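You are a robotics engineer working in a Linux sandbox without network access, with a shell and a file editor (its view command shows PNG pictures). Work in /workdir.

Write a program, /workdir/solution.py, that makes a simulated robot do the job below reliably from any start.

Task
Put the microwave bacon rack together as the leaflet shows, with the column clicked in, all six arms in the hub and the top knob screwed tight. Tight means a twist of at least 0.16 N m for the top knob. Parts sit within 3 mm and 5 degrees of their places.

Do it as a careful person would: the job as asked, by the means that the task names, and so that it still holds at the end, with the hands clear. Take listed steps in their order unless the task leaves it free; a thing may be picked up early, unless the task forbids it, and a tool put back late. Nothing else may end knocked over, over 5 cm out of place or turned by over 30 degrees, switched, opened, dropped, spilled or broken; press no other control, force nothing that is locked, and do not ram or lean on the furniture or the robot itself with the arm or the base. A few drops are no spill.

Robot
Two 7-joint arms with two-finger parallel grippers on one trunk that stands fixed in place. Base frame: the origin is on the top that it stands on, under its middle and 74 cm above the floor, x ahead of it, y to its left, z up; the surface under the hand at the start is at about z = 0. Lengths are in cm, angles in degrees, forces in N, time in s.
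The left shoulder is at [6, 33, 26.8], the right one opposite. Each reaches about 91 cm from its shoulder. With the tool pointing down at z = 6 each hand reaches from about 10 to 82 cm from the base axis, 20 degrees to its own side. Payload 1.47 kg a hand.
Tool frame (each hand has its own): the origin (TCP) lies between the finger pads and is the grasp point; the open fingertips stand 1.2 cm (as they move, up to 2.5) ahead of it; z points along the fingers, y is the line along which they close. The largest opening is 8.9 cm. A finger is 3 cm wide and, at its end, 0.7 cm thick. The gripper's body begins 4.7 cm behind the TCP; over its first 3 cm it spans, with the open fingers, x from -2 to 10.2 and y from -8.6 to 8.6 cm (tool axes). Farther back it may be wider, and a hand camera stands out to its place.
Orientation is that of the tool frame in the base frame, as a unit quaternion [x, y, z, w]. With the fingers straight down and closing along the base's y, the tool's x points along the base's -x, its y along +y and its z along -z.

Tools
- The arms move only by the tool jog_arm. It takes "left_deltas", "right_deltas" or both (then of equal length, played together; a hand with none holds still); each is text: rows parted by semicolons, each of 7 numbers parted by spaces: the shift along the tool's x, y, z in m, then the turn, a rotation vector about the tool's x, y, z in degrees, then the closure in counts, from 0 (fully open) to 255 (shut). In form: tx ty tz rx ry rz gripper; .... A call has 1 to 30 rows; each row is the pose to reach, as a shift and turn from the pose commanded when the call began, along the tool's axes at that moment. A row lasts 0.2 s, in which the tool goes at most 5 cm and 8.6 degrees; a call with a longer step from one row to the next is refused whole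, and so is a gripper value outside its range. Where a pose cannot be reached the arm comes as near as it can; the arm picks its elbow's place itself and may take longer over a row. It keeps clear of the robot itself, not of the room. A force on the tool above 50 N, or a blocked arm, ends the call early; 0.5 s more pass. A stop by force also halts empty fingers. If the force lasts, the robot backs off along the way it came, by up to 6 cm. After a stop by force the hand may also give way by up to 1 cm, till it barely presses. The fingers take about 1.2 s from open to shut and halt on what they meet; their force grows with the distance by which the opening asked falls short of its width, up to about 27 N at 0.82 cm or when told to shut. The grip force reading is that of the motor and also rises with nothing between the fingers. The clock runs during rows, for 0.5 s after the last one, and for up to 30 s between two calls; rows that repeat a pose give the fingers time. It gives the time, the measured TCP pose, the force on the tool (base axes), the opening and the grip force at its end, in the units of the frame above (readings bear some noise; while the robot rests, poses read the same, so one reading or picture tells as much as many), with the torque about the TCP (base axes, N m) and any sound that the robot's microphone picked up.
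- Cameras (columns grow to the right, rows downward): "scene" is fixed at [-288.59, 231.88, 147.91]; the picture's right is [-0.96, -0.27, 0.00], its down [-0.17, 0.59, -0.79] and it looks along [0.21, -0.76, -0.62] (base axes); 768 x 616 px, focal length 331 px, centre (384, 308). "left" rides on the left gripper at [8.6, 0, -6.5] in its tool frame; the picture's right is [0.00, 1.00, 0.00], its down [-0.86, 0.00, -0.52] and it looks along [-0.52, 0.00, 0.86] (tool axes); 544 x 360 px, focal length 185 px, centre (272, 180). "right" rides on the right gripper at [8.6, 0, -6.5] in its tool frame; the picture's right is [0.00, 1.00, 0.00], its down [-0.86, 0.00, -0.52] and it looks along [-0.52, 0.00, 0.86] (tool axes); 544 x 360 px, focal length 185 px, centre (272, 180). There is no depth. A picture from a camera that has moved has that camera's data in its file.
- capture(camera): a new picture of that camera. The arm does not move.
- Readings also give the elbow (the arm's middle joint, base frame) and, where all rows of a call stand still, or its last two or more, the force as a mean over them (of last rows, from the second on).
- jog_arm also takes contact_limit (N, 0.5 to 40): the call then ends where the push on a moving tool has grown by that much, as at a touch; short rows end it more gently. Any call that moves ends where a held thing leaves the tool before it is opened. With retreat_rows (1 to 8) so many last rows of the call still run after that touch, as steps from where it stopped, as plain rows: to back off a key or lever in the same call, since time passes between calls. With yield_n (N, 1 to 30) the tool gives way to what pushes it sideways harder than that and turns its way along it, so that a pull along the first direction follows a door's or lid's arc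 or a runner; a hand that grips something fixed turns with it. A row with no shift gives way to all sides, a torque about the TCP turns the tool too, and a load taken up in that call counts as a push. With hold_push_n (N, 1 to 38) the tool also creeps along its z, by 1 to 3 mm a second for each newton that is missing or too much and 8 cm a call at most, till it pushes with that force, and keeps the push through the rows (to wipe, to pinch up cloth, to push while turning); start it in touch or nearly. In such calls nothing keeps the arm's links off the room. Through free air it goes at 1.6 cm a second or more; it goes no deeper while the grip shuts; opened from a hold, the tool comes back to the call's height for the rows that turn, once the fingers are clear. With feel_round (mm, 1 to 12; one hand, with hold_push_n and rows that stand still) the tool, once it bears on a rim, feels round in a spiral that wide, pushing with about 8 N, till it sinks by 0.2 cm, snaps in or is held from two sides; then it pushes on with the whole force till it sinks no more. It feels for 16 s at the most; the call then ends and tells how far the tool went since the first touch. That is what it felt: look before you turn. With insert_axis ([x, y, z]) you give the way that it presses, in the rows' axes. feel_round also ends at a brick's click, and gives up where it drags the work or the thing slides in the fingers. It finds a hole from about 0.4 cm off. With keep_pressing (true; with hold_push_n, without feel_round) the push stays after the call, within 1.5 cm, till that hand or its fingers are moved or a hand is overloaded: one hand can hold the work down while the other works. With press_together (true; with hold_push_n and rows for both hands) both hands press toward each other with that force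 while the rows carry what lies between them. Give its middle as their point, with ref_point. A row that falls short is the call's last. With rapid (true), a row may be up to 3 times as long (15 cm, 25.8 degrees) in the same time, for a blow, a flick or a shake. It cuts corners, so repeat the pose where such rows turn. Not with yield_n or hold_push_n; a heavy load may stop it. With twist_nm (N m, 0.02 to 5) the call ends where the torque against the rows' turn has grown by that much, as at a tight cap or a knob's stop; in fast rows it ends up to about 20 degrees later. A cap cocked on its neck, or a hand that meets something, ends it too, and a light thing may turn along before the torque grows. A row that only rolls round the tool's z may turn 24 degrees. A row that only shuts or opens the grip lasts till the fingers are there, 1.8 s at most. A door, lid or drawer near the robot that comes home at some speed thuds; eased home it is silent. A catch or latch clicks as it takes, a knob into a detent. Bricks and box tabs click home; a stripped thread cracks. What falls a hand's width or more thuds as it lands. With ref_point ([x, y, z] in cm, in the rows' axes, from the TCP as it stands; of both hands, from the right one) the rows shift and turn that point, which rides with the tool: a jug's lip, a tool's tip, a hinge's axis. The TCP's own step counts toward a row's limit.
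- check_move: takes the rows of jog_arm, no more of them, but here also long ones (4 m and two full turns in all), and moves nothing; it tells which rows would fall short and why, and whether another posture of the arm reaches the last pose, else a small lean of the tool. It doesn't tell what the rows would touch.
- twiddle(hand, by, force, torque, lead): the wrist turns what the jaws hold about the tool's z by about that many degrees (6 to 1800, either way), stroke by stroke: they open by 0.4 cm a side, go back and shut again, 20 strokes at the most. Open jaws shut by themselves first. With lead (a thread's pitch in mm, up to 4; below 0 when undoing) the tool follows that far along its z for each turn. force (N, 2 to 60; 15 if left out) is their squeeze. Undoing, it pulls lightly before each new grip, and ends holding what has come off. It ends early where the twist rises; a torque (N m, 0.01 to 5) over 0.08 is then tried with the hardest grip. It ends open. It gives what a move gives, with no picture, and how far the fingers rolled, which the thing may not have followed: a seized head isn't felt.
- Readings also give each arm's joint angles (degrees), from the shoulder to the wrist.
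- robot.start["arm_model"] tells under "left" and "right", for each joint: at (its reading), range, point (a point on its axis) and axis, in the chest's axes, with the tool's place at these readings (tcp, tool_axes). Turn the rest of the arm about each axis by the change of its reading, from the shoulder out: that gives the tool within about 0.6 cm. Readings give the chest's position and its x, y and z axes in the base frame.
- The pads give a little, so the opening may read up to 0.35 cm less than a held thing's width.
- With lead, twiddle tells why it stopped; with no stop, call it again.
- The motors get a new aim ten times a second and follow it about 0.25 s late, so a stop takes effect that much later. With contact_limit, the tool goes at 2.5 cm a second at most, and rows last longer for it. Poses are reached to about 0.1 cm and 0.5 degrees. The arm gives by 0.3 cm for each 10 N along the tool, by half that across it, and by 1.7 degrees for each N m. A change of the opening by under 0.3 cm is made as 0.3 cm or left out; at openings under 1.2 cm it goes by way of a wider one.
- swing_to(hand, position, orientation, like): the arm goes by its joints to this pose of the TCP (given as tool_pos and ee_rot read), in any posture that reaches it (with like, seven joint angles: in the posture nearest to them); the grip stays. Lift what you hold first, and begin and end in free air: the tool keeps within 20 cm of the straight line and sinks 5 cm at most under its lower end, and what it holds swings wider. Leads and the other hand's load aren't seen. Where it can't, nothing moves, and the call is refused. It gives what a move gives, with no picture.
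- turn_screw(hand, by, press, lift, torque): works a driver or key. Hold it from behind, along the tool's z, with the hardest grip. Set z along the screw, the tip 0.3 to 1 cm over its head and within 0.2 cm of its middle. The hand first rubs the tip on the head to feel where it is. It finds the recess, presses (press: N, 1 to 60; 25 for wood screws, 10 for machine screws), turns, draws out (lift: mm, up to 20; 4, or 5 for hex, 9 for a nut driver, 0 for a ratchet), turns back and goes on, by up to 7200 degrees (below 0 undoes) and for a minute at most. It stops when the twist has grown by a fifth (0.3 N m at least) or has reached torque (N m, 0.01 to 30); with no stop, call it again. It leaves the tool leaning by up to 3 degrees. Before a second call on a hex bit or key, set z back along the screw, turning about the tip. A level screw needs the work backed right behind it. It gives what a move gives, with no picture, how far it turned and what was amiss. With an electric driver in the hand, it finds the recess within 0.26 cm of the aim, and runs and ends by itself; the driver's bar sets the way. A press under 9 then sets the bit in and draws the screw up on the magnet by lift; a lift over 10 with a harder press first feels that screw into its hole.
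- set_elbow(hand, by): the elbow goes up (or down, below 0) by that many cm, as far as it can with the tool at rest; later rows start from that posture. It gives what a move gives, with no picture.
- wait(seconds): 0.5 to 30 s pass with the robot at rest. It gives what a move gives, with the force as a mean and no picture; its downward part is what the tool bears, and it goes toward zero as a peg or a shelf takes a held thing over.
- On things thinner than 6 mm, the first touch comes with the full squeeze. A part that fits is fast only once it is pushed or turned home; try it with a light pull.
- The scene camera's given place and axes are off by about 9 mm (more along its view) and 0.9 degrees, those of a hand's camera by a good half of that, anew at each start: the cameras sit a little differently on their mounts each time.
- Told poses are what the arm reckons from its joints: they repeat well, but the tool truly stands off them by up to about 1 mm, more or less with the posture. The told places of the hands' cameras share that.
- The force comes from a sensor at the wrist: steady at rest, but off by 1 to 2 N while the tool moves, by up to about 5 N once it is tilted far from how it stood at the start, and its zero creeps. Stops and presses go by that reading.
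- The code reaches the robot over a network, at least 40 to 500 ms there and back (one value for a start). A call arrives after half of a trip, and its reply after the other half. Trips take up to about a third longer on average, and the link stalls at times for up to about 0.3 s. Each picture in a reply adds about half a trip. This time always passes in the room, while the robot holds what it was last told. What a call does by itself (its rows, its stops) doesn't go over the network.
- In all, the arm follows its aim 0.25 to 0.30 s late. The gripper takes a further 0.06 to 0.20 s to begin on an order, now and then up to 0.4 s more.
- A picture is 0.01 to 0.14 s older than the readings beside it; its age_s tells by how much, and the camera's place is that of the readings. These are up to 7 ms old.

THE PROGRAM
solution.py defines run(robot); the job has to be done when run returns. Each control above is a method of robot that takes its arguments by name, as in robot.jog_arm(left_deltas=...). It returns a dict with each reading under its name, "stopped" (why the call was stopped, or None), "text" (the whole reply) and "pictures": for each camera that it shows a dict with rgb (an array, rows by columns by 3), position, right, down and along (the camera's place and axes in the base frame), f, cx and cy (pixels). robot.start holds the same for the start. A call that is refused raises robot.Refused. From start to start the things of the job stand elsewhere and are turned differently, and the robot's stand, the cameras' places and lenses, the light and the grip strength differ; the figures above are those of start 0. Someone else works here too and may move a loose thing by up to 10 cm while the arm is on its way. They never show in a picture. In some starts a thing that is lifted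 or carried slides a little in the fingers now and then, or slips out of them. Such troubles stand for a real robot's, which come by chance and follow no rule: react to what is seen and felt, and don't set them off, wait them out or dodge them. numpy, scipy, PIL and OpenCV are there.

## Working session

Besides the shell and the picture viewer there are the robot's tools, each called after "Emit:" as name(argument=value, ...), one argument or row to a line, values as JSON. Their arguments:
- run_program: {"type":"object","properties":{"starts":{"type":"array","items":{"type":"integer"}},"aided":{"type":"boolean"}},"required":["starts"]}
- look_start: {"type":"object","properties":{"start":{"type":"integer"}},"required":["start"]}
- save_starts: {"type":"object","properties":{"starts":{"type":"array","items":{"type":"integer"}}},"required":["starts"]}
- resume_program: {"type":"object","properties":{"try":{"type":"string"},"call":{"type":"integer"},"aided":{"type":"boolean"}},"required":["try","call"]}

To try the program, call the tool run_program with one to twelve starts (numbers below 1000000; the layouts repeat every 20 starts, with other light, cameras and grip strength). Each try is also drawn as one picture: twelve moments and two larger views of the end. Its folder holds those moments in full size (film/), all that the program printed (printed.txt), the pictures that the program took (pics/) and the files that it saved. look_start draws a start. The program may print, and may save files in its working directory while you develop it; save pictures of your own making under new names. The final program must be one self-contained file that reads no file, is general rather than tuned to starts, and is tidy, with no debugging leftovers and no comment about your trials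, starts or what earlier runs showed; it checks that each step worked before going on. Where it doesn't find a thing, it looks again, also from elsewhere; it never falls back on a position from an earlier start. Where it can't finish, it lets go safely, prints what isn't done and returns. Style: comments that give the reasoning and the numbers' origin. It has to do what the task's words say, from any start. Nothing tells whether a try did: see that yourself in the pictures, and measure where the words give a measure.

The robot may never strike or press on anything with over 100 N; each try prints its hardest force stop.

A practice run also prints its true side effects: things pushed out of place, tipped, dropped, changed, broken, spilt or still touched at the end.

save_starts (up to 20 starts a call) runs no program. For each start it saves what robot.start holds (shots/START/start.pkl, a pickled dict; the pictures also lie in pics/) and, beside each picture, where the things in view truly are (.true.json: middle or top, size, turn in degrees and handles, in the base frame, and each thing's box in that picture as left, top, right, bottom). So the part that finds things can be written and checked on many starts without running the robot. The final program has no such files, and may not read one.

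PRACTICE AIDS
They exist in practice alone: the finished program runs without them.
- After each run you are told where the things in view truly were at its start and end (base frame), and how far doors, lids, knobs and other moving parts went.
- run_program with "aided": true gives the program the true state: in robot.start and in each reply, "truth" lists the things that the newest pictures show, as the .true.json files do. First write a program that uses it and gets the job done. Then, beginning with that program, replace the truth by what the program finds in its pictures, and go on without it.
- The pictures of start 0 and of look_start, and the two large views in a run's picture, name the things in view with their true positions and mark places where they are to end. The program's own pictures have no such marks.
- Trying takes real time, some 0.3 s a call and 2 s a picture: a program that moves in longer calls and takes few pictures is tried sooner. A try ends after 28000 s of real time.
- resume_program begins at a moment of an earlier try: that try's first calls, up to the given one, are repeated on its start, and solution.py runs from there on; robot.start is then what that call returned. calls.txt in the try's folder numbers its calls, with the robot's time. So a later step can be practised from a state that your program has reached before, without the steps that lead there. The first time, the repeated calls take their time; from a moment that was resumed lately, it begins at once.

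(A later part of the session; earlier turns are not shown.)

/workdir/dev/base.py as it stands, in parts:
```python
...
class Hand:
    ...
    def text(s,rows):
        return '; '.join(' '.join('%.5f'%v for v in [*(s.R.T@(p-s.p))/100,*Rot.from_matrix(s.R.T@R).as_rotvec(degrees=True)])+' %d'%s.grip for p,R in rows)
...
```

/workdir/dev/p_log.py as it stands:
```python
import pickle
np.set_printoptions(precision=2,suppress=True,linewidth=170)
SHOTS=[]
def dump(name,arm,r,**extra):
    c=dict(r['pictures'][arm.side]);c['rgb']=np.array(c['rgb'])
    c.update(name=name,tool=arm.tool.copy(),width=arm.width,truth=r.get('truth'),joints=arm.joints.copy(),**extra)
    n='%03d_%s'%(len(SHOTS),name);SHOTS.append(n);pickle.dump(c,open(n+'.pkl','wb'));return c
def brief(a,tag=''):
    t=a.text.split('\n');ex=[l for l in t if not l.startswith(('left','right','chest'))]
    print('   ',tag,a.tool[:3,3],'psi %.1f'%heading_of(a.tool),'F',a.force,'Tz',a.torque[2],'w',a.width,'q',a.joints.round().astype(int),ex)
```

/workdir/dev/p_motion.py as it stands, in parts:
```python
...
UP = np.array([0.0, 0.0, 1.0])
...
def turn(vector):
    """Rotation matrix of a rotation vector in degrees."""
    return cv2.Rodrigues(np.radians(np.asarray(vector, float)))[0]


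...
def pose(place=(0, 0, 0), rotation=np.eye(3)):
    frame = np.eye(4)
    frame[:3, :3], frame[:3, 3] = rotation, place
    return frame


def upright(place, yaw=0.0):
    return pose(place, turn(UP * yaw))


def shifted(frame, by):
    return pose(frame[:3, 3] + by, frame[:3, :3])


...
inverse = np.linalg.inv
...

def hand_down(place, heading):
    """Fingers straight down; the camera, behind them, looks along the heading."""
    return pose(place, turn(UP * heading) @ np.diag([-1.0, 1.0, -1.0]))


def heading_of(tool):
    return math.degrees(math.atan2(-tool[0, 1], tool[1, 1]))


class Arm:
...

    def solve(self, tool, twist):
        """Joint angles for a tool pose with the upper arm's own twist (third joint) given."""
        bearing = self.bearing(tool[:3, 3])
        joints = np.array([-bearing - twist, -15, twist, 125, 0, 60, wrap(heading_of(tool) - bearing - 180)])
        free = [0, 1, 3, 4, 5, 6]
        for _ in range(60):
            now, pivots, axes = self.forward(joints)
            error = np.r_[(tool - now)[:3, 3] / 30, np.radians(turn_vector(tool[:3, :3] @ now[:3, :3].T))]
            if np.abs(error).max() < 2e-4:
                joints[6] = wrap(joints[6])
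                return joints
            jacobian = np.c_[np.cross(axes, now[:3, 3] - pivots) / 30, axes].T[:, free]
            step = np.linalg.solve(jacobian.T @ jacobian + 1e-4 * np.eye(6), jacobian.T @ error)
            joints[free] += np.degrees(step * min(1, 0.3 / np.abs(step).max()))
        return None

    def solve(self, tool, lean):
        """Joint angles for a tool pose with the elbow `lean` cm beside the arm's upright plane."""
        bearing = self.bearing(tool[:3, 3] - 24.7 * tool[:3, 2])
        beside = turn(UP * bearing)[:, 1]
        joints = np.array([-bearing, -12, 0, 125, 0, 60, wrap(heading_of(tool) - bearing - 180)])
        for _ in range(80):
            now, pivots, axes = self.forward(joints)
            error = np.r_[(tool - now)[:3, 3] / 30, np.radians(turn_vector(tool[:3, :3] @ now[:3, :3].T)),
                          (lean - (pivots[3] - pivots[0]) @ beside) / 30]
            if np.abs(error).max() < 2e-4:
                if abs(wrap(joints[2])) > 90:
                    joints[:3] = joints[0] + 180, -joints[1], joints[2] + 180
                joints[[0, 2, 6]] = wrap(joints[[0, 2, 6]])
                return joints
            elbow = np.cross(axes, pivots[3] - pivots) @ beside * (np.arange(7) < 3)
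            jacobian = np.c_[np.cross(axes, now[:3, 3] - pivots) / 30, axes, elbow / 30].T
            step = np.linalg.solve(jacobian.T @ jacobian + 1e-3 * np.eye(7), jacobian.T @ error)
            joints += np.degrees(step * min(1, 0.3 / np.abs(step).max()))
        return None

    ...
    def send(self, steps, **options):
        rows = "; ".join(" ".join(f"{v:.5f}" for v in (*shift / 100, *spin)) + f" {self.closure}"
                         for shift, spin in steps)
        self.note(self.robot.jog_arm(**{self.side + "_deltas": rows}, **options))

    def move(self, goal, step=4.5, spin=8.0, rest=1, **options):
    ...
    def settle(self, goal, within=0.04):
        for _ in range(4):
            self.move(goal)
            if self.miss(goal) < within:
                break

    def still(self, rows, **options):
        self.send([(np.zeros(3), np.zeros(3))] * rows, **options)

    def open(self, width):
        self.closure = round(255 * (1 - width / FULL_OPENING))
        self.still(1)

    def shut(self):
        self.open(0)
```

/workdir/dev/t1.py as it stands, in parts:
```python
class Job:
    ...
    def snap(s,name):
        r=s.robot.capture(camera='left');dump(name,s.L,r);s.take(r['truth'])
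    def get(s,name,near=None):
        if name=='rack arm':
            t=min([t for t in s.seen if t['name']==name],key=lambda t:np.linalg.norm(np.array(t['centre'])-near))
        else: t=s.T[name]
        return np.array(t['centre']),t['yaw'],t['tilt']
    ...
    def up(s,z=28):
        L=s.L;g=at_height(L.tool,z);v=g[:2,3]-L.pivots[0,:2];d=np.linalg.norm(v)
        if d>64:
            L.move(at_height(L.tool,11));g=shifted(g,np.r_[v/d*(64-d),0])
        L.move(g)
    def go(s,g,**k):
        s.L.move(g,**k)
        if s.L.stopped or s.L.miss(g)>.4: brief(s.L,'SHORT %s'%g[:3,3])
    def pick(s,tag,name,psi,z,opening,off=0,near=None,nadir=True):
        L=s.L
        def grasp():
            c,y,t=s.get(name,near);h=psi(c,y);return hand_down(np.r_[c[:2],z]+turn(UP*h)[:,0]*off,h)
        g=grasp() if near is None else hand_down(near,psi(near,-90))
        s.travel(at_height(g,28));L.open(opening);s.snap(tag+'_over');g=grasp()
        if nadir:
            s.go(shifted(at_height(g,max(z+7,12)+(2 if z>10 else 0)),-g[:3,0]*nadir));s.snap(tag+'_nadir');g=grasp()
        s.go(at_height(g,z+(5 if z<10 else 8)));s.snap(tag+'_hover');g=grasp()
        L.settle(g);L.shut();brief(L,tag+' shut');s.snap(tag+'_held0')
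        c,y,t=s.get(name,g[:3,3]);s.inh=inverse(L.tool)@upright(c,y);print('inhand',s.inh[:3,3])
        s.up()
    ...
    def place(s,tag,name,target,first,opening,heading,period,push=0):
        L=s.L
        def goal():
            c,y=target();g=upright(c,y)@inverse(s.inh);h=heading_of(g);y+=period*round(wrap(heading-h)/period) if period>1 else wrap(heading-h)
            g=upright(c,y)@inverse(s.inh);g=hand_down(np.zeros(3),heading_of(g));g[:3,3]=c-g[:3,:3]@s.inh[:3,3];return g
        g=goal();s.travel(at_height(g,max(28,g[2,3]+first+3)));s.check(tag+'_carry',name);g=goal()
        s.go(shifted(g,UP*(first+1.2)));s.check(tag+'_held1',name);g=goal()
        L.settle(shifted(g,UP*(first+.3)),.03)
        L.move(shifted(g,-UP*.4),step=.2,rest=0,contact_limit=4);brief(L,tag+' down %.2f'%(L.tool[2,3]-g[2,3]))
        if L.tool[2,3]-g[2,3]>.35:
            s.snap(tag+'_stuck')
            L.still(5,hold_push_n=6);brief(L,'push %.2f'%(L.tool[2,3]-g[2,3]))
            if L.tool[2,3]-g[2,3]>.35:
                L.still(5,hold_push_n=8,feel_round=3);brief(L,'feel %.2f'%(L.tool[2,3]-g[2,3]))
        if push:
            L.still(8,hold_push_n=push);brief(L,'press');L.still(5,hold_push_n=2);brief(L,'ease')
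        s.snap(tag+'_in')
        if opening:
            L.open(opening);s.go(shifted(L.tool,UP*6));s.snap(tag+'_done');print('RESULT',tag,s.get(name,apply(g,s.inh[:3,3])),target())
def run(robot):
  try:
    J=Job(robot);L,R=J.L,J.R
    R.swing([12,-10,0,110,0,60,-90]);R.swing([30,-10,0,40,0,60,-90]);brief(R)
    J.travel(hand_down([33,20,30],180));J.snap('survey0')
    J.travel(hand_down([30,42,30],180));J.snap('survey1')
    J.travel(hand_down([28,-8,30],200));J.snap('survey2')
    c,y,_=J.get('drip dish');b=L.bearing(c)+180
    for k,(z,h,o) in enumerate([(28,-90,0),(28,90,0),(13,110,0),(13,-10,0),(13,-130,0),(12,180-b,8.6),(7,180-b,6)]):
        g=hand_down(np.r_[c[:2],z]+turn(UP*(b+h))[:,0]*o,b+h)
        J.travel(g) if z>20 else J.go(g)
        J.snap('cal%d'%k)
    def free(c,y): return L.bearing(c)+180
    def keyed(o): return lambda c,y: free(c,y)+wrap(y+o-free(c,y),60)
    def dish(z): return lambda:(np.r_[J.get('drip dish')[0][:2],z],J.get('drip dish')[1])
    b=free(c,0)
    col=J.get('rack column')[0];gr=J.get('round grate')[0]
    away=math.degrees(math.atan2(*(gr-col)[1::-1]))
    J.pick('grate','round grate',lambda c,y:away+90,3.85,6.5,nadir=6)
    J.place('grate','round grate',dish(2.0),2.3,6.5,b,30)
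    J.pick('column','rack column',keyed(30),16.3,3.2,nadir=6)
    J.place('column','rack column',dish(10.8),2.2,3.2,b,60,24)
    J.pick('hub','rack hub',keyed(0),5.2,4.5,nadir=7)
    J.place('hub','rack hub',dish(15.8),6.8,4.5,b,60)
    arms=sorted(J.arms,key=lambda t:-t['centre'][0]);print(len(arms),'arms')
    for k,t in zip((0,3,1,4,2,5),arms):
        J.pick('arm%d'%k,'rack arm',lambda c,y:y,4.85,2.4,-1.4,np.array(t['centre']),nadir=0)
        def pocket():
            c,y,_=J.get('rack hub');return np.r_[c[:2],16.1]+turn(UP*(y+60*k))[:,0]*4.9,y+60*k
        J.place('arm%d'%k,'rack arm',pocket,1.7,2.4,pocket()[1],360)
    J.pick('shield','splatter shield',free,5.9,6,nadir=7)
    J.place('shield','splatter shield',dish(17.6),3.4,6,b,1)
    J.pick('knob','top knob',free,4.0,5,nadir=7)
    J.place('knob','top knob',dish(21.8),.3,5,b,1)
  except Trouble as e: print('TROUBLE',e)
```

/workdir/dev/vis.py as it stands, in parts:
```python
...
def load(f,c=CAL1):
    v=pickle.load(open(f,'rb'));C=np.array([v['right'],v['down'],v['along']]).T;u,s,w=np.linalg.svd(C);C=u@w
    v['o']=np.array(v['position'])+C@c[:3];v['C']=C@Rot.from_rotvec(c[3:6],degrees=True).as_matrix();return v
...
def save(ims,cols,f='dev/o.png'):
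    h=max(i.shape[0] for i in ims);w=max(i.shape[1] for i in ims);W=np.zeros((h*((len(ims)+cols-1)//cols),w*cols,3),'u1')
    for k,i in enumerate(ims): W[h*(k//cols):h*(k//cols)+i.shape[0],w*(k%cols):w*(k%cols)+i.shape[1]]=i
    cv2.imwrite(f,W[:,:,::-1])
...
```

```bash
cd /workdir; cat > dev/lay2.py <<'EOF'
import json,glob,numpy as np,pickle
np.set_printoptions(precision=1,suppress=True)
def R(a): a=np.radians(a);return np.array([[np.cos(a),-np.sin(a)],[np.sin(a),np.cos(a)]])
LAY={}
off={'round grate':[31.1,53.7],'rack hub':[25.5,39.7],'rack column':[36,39],'top knob':[18.3,46.5],'first bacon rack tray':[27.5,48.5]}
for s in range(20):
    T={}
    for f in glob.glob('shots/%d/pics/*.true.json'%s):
        for t in json.load(open(f))['things']: T[t['name']]=t
    k=[n for n in off if n in T][0];y=T[k]['yaw']
    L={n:np.array(T[k]['centre'][:2])+R(y+90)@(np.array(off[n])-off[k]) for n in off};L['dish']=np.array(T['drip dish']['centre'][:2]);LAY[s]=L
    if __name__=='__main__': print(s,y,*['%s %s r%.1f'%(n[-5:],L[n],np.linalg.norm(L[n]-[6,33])) for n in ['top knob','rack hub','dish','round grate']])
if __name__=='__main__':
    st=pickle.load(open('shots/1/start.pkl','rb'));print(st['arm_model']['left'])
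EOF
python dev/lay2.py
```

```text
0 -88.0  knob [22.4 49.5] r23.2 k hub [29.8 42.9] r25.8 dish [32.9 23.5] r28.5 grate [34.9 57.1] r37.6
1 -90.0  knob [18.3 46.5] r18.3 k hub [25.5 39.7] r20.6 dish [33.2 19.9] r30.2 grate [31.1 53.7] r32.5
2 -90.0  knob [23.3 46.5] r21.9 k hub [30.5 39.7] r25.4 dish [36.5 19.9] r33.2 grate [36.1 53.7] r36.5
3 -91.0  knob [17.6 46.4] r17.7 k hub [24.7 39.5] r19.8 dish [31.5 20.4] r28.4 grate [30.5 53.4] r31.9
4 -90.0  knob [23.3 51.5] r25.3 k hub [30.5 44.7] r27.2 dish [26.5 24.6] r22.2 grate [36.1 58.7] r39.6
5 -90.0  knob [13.3 51.5] r19.9 k hub [20.5 44.7] r18.6 dish [23.9 24.8] r19.7 grate [26.1 58.7] r32.6
6 -91.0  knob [23.7 48.3] r23.4 k hub [30.8 41.4] r26.1 dish [36.6 22.9] r32.2 grate [36.6 55.3] r37.9
7 -83.0  knob [22.8 47.4] r22.1 k hub [30.7 41.5] r26.2 dish [36.2 22.7] r31.9 grate [34.6 56.1] r36.8
8 -90.0  knob [18.3 46.5] r18.3 k hub [25.5 39.7] r20.6 dish [30.  22.7] r26.1 grate [31.1 53.7] r32.5
9 -91.0  knob [17.4 45. ] r16.6 k hub [24.5 38.1] r19.1 dish [28.2 19.2] r26.1 grate [30.3 52. ] r30.8
10 -90.0  knob [18.3 46.5] r18.3 k hub [25.5 39.7] r20.6 dish [23.6 21.2] r21.2 grate [31.1 53.7] r32.5
11 -90.0  knob [18.5 46.1] r18.1 k hub [25.7 39.3] r20.7 dish [23.6 18.5] r22.8 grate [31.3 53.3] r32.4
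12 -87.0  knob [17.5 45.2] r16.8 k hub [25.  38.8] r19.9 dish [23.8 18.9] r22.7 grate [29.9 53.1] r31.2
13 -92.0  knob [22.8 45.9] r21.1 k hub [29.7 38.8] r24.4 dish [37.6 19.6] r34.3 grate [35.8 52.6] r35.7
14 -88.0  knob [23.3 45.7] r21.4 k hub [30.7 39.1] r25.4 dish [29.6 19.3] r27.3 grate [35.8 53.3] r36.1
15 -90.0  knob [23.3 36.5] r17.7 k hub [30.5 29.7] r24.7 dish [29.   9.5] r32.9 grate [36.1 43.7] r31.9
16 -90.0  knob [23.3 51.5] r25.3 k hub [30.5 44.7] r27.2 dish [26.8 24.9] r22.3 grate [36.1 58.7] r39.6
17 -86.0  knob [17.8 39.7] r13.6 k hub [25.5 33.4] r19.5 dish [22.8 13.5] r25.7 grate [30.1 47.8] r28.3
18 -90.0  knob [23.3 51.5] r25.3 k hub [30.5 44.7] r27.2 dish [30.6 24.5] r26.0 grate [36.1 58.7] r39.6
19 -94.0  knob [18.5 46.1] r18.1 k hub [25.2 38.8] r20.1 dish [22.4 18.1] r22.2 grate [31.8 52.4] r32.3
{'at': [52.67, -9.09, -23.1, 115.68, -3.73, 72.67, -149.06], 'range': [[-175.0, 175.0], [-116.0, 118.0], [-175.0, 175.0], [-3.0, 181.0], [-175.0, 175.0], [-95.0, 178.0], [-175.0, 175.0]], 'point': [[6.0, 33.0, 0.0], [6.0, 33.0, 0.0], [3.19, 36.68, 28.94], [7.72, 34.14, 29.7], [38.0, 16.57, 26.92], [38.0, 16.57, 26.92], [44.53, 12.66, 17.22]], 'axis': [[0.0, 0.0, -1.0], [0.7952, 0.6064, 0.0], [0.0958, -0.1257, -0.9874], [0.4966, 0.8658, -0.062], [-0.819, 0.491, 0.2969], [0.5142, 0.8577, 0.0001], [-0.0009, 0.0004, 1.0]], 'slides': [False, False, False, False, False, False, False], 'tcp': [44.54, 12.65, 2.24], 'tool_axes': [[-1.0, 0.0001, -0.0009], [0.0001, 1.0, -0.0004], [0.0009, -0.0004, -1.0]]}
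```

```bash
cd /workdir; cat > dev/m.py <<'EOF'
import sys,glob,pickle
from PIL import Image, ImageDraw
# m.py cols scale crop(0/1) files(pkl)...
cols=int(sys.argv[1]);sc=float(sys.argv[2]);crop=int(sys.argv[3]);fs=sys.argv[4:]
ims=[]
for f in fs:
    im=Image.fromarray(pickle.load(open(f,'rb'))['rgb']).rotate(180)
    if crop: im=im.crop((272-crop,70,272+crop,340))
    im=im.resize((int(im.width*sc),int(im.height*sc)),Image.LANCZOS)
    ImageDraw.Draw(im).text((3,3),f.split('start')[-1][:-4],fill=(255,255,0))
    ims.append(im)
w=max(i.width for i in ims);h=max(i.height for i in ims)
W=Image.new('RGB',(w*cols,h*((len(ims)+cols-1)//cols)))
for k,i in enumerate(ims): W.paste(i,(w*(k%cols),h*(k//cols)))
W.save('dev/m0.png')
EOF
python dev/m.py 3 1 0 runs/01[78]*/000_survey0.pkl runs/018_start5/00[12]*.pkl  runs/018_start7/00[12]*.pkl; ls runs/018_start7/*.pkl | xargs -n1 basename | tr '\n' ' '
```

```text
000_survey0.pkl 001_survey1.pkl 002_survey2.pkl 003_cal0.pkl 004_cal1.pkl 005_cal2.pkl 006_cal3.pkl 007_cal4.pkl 008_cal5.pkl 009_cal6.pkl 010_grate_over.pkl 011_grate_nadir.pkl 012_grate_hover.pkl 013_grate_held0.pkl 014_grate_carry.pkl 015_grate_held1.pkl 016_grate_in.pkl 017_grate_done.pkl 018_column_over.pkl 019_column_nadir.pkl 020_column_hover.pkl 021_column_held0.pkl 022_column_carry.pkl 023_column_held1.pkl 024_column_in.pkl 025_column_done.pkl 026_hub_over.pkl 027_hub_nadir.pkl 028_hub_hover.pkl 029_hub_held0.pkl 030_hub_carry.pkl 031_hub_held1.pkl 032_hub_in.pkl 033_hub_done.pkl 034_arm0_over.pkl 035_arm0_hover.pkl 036_arm0_held0.pkl 037_arm0_carry.pkl 038_arm0_held1.pkl 039_arm0_in.pkl 040_arm0_done.pkl 041_arm3_over.pkl 042_arm3_hover.pkl 043_arm3_held0.pkl 044_arm3_carry.pkl 045_arm3_held1.pkl 046_arm3_stuck.pkl 047_arm3_in.pkl 048_arm3_done.pkl 049_arm1_over.pkl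 050_arm1_hover.pkl 051_arm1_held0.pkl 052_arm1_carry.pkl 053_arm1_held1.pkl 054_arm1_in.pkl 055_arm1_done.pkl 056_arm4_over.pkl 057_arm4_hover.pkl 058_arm4_held0.pkl 059_arm4_carry.pkl 060_arm4_held1.pkl 061_arm4_stuck.pkl 062_arm4_in.pkl 063_arm4_done.pkl 064_arm2_over.pkl 065_arm2_hover.pkl 066_arm2_held0.pkl 067_arm2_carry.pkl 068_arm2_held1.pkl 069_arm2_in.pkl 070_arm2_done.pkl 071_arm5_over.pkl 072_arm5_hover.pkl 073_arm5_held0.pkl 074_arm5_carry.pkl 075_arm5_held1.pkl 076_arm5_in.pkl 077_arm5_done.pkl 078_shield_over.pkl 079_shield_nadir.pkl 080_shield_hover.pkl 081_shield_held0.pkl 082_shield_carry.pkl 083_shield_held1.pkl 084_shield_in.pkl 085_shield_done.pkl 086_knob_over.pkl 087_knob_nadir.pkl 088_knob_hover.pkl 089_knob_held0.pkl 090_knob_carry.pkl 091_knob_held1.pkl 092_knob_in.pkl 093_knob_done.pkl 
```

View /workdir/dev/m0.png

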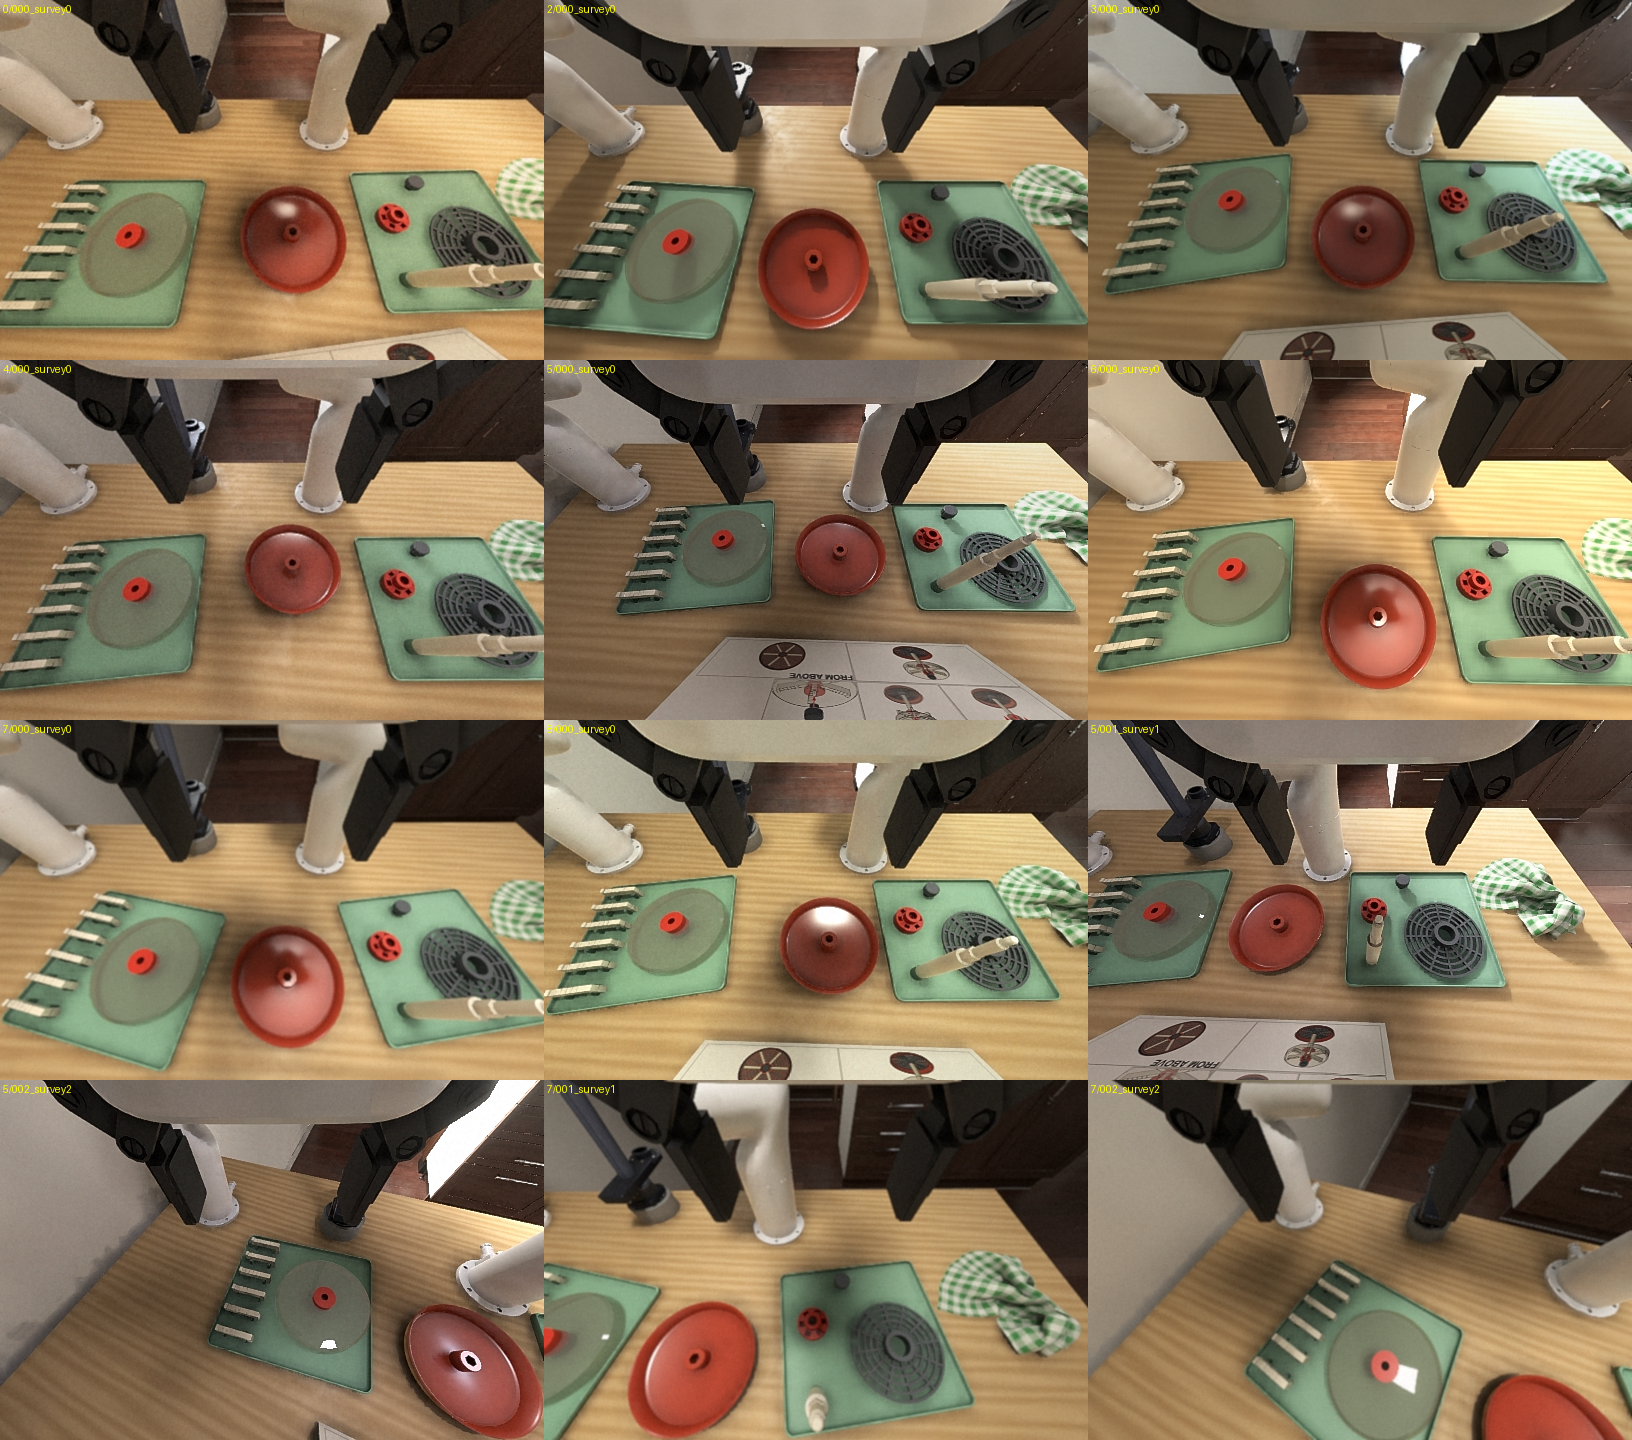

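```bash
cd /workdir; f=""; for s in 018_start7 018_start5 017_start0; do for n in grate_held1 column_held1 hub_held1 arm3_held1 shield_held1 knob_held1; do f="$f $(ls runs/$s/*_$n.pkl)"; done; done; python dev/m.py 6 1.6 95 $f; python -c "
import pickle,glob,numpy as np
for f in sorted(glob.glob('runs/01[78]*/000*.pkl')):
    v=pickle.load(open(f,'rb'));T=v['tool'];print(f,v['f'],v['cx'],v['cy'],(T[:3,:3].T@(v['position']-T[:3,3])).round(2),(T[:3,:3].T@v['along']).round(3),(T[:3,:3].T@v['right']).round(3),v.get('age_s'))
"
```

```text
runs/017_start0/000_survey0.pkl 184.7 272.0 180.0 [ 8.6  -0.03 -6.42] [-0.516 -0.002  0.857] [-0.     1.     0.002] 0.098
runs/017_start2/000_survey0.pkl 184.7 272.0 180.0 [ 8.7  -0.02 -6.4 ] [-0.516  0.001  0.857] [-0.     1.    -0.001] 0.02
runs/018_start3/000_survey0.pkl 184.7 272.0 180.0 [ 8.67 -0.02 -6.45] [-0.517 -0.002  0.856] [-0.001  1.     0.002] 0.128
runs/018_start4/000_survey0.pkl 184.7 272.0 180.0 [ 8.71 -0.02 -6.39] [-0.518  0.001  0.855] [-0.001  1.    -0.001] 0.048
runs/018_start5/000_survey0.pkl 184.7 272.0 180.0 [ 8.57  0.09 -6.42] [-0.52   0.     0.854] [-0.001  1.    -0.001] 0.102
runs/018_start6/000_survey0.pkl 184.7 272.0 180.0 [ 8.69 -0.07 -6.38] [-0.518  0.     0.855] [-0.     1.    -0.001] 0.043
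runs/018_start7/000_survey0.pkl 184.7 272.0 180.0 [ 8.65 -0.06 -6.43] [-0.519  0.003  0.855] [ 0.001  1.    -0.002] 0.034
runs/018_start8/000_survey0.pkl 184.7 272.0 180.0 [ 8.6  -0.03 -6.43] [-0.517 -0.001  0.856] [-0.001  1.     0.   ] 0.087
```

View /workdir/dev/m0.png

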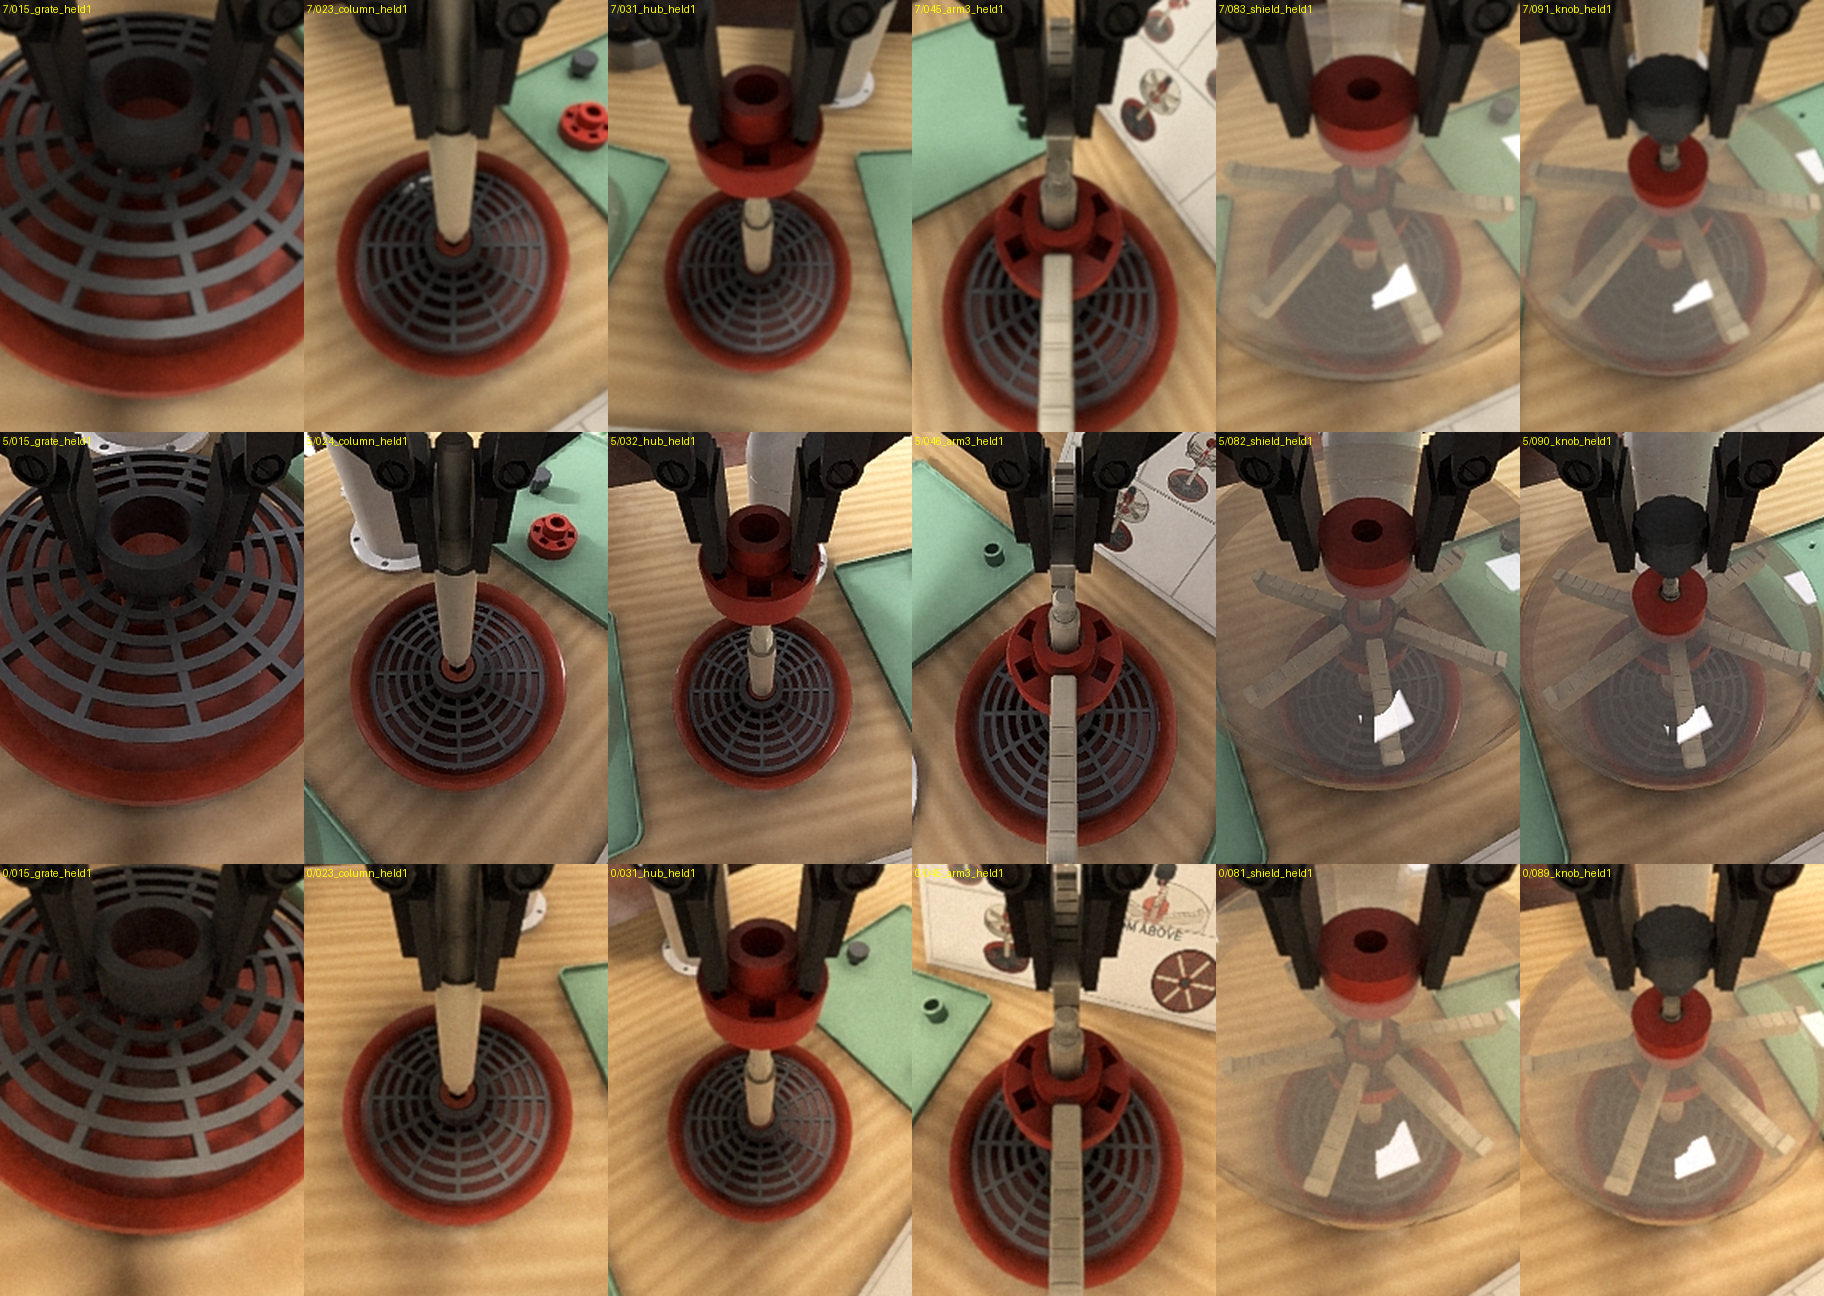

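```bash
cd /workdir; python -c "
import pickle,glob,numpy as np
from scipy.spatial.transform import Rotation as Rot
np.set_printoptions(precision=3,suppress=True)
for d in sorted(glob.glob('runs/01[78]*')):
    A=[];N=[]
    for f in sorted(glob.glob(d+'/*.pkl')):
        v=pickle.load(open(f,'rb'));T=v['tool'];C=np.array([v['right'],v['down'],v['along']]).T
        M=T[:3,:3].T@C;M0=np.array([[0,1,0],[-.856,0,-.517],[-.517,0,.856]]).T
        A.append(np.r_[T[:3,:3].T@(v['position']-T[:3,3]),Rot.from_matrix(M@M0.T).as_rotvec(degrees=True)]);N.append(v['name'])
    A=np.array(A);print(d,np.median(A,0),A.std(0),[N[i] for i in np.argsort(-np.abs(A-np.median(A,0))[:,:3].max(1))[:4]])
print(v['position'],v['right'],v['down'],v.keys())
"; python dev/m.py 4 0.9 0 runs/018_start5/00[3-9]*.pkl runs/018_start5/01[01]*.pkl runs/018_start7/00[5-9]*.pkl runs/018_start7/01[12]*.pkl
```

```text
runs/017_start0 [ 8.633 -0.024 -6.423  0.01   0.023 -0.037] [0.035 0.032 0.023 0.073 0.063 0.052] ['arm3_in', 'arm4_held1', 'survey1', 'arm4_over']
runs/017_start2 [ 8.683  0.    -6.405 -0.018 -0.005  0.05 ] [0.036 0.041 0.017 0.048 0.053 0.045] ['arm2_done', 'arm1_carry', 'arm2_carry', 'cal4']
runs/018_start3 [ 8.65  -0.022 -6.416  0.034 -0.02   0.049] [0.038 0.044 0.02  0.068 0.073 0.061] ['grate_carry', 'survey2', 'column_carry', 'arm3_held0']
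runs/018_start4 [ 8.68   0.006 -6.408 -0.025 -0.011  0.014] [0.048 0.054 0.027 0.052 0.06  0.052] ['arm3_held1', 'cal2', 'arm3_carry', 'arm2_carry']
runs/018_start5 [ 8.599  0.026 -6.405  0.01  -0.087 -0.032] [0.044 0.053 0.019 0.116 0.085 0.043] ['arm3_in', 'arm4_held1', 'arm1_in', 'arm2_held1']
runs/018_start6 [ 8.664 -0.027 -6.407 -0.01  -0.014  0.038] [0.043 0.053 0.016 0.052 0.052 0.075] ['arm3_carry', 'arm0_held0', 'cal4', 'column_carry']
runs/018_start7 [ 8.644 -0.022 -6.424 -0.054 -0.067 -0.08 ] [0.034 0.033 0.022 0.087 0.084 0.062] ['arm2_in', 'column_carry', 'shield_held0', 'arm2_held1']
runs/018_start8 [ 8.613 -0.036 -6.409  0.011  0.009 -0.017] [0.05  0.042 0.026 0.071 0.072 0.07 ] ['arm2_carry', 'arm3_done', 'cal0', 'arm3_held1']
[37.89 19.27 36.47] [-0.395 -0.918  0.   ] [-0.786  0.338  0.518] dict_keys(['position', 'right', 'down', 'along', 'f', 'cx', 'cy', 'age_s', 'rgb', 'name', 'tool', 'width', 'truth', 'joints'])
```

View /workdir/dev/m0.png

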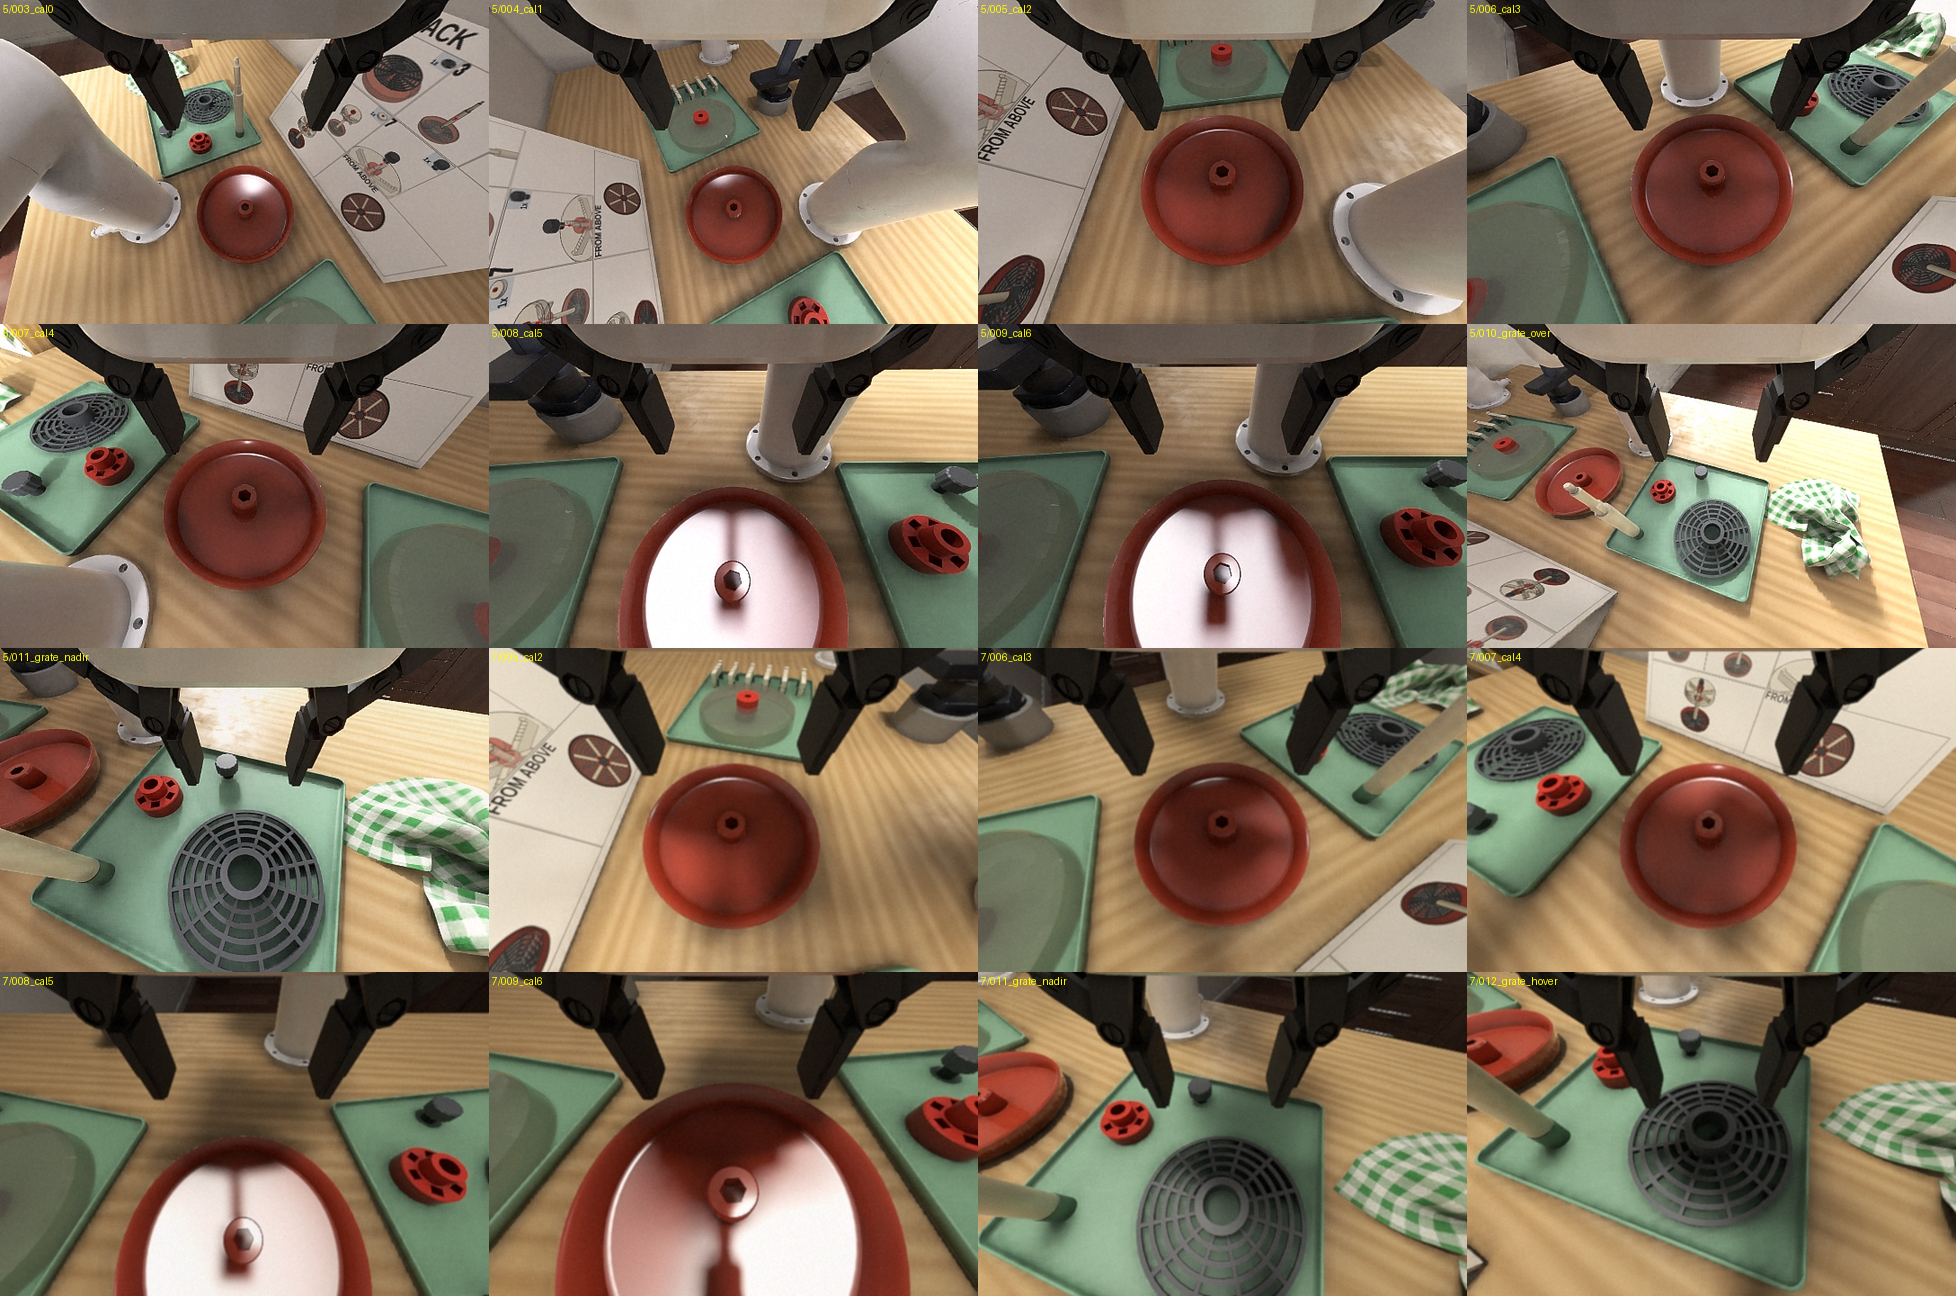

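```bash
cd /workdir; python - <<'EOF'
import re
s=open('dev/p_motion.py').read()
a=s.index('    def solve(self, tool, twist):');b=s.index('    def solve(self, tool, lean):')
s=s[:a]+s[b:]
s=s.replace('''def hand_down(place, heading):
    """Fingers straight down; the camera, behind them, looks along the heading."""
    return pose(place, turn(UP * heading) @ np.diag([-1.0, 1.0, -1.0]))''','''def hand_down(place, heading, pitch=0.0):
    """Fingers down, leaning forward by the pitch; the camera, behind them, looks along the heading."""
    return pose(place, turn(UP * heading) @ turn([0, -pitch, 0]) @ np.diag([-1.0, 1.0, -1.0]))''')
s=s.replace('''    def still(self''','''    def roll(self, angle, step=23.0, **options):
        count = math.ceil(abs(angle) / step)
        self.send([(np.zeros(3), UP * angle * k / count) for k in range(1, count + 1)], **options)

    def unload(self):
        self.send([(-self.tool[2, :3] * -0.033 * max(0, self.force[2]), np.zeros(3))] * 2)

    def still(self''')
open('dev/p_motion.py','w').write(s)
s=open('dev/t1.py').read()
s=s.replace("near=None,nadir=True):","near=None,nadir=True,r=None):")
s=s.replace("c,y,t=s.get(name,near);h=psi(c,y);return hand_down(np.r_[c[:2],z]+turn(UP*h)[:,0]*off,h)",
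"c,y,t=s.get(name,near);h=psi(c,y);p=s.pitch(c if r is None else r) if z<10 else 0;g=hand_down(np.r_[c[:2],z-1.9+1.5*math.sin(math.radians(p))]+turn(UP*h)[:,0]*off,h,p);return shifted(g,-1.9*g[:3,2])")
s=s.replace("    def pick(","    def pitch(s,c): return math.degrees(math.asin(max(0,23.5-np.linalg.norm(c[:2]-s.L.pivots[0,:2]))/24.7))\n    def pick(")
s=s.replace("g=upright(c,y)@inverse(s.inh);g=hand_down(np.zeros(3),heading_of(g));g[:3,3]=c-g[:3,:3]@s.inh[:3,3];return g","return upright(c,y)@inverse(s.inh)")
s=s.replace("c,y,t=s.get(name,g[:3,3]);s.inh=","c,y,t=s.get(name,g[:3,3]);s.inh=")
s=s.replace("lambda c,y:away+90,3.85,6.5,nadir=6)","free,3.85,6.5,nadir=0,r=c)")
s=s.replace("3.2,nadir=6)","3.2,nadir=0)").replace("keyed(0),5.2,4.5,nadir=7)","free,5.2,4.5,nadir=0)").replace("6,nadir=7)","6,nadir=0)").replace("5,nadir=7)","5,nadir=0)")
s=s.replace("(13,110,0),(13,-10,0),(13,-130,0),(12,180-b,8.6),(7,180-b,6)]","(15,120,0),(15,0,0),(15,-120,0),(15,-90,-7),(15,-90,0),(15,-90,5)]")
s=s.replace("        L.move(shifted(g,-UP*.4),step=.2,rest=0,contact_limit=4);brief(L,tag+' down %.2f'%(L.tool[2,3]-g[2,3]))\n",
"""        for i in range(4):
            f=L.force[2];L.move(shifted(g,-UP*.4),step=.2,rest=0,contact_limit=4);brief(L,tag+' down %.2f'%(L.tool[2,3]-g[2,3]))
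            if L.tool[2,3]-g[2,3]<.15: break
""")
s=s.replace("L.still(5,hold_push_n=2);brief(L,'ease')","L.unload();brief(L,'ease')")
s=s.replace("""  except Trouble""","""    c=J.get('top knob')[0];z=24.0
    J.go(hand_down([c[0],c[1],30],b));J.snap('screw_look')
    L.roll(-150)
    for i in range(12):
        L.settle(hand_down([c[0],c[1],z],b+150));L.shut();L.still(3,hold_push_n=12);t0=L.torque[2];z0=L.tool[2,3];h=heading_of(L.tool);q=L.joints[6]
        L.roll(300,23 if i<5 else 12,hold_push_n=12,twist_nm=.12);brief(L,'stroke %d t0 %.2f dz %.2f turned %d'%(i,t0,L.tool[2,3]-z0,q-L.joints[6]))
        z-=.125*(q-L.joints[6])/360
        if L.stopped:
            for k in range(15):
                if L.torque[2]-t0>.27: break
                L.roll(4,2,hold_push_n=12);brief(L,'tighten')
        done=L.torque[2]-t0>.27
        L.unload();L.open(4.6)
        if done: break
        L.roll(L.joints[6]-q)
    J.up(32);J.snap('end');print([(t['name'],t['centre'],t['yaw'],t['tilt']) for t in J.seen if 'tray' not in t['name']])
  except Trouble""")
open('dev/t1.py','w').write(s)
EOF
grep -n "def unload" -A2 dev/p_motion.py; cat dev/p_motion.py dev/p_log.py dev/t1.py > solution.py
```

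```text
170:    def unload(self):
171-        self.send([(-self.tool[2, :3] * -0.033 * max(0, self.force[2]), np.zeros(3))] * 2)
172-
```

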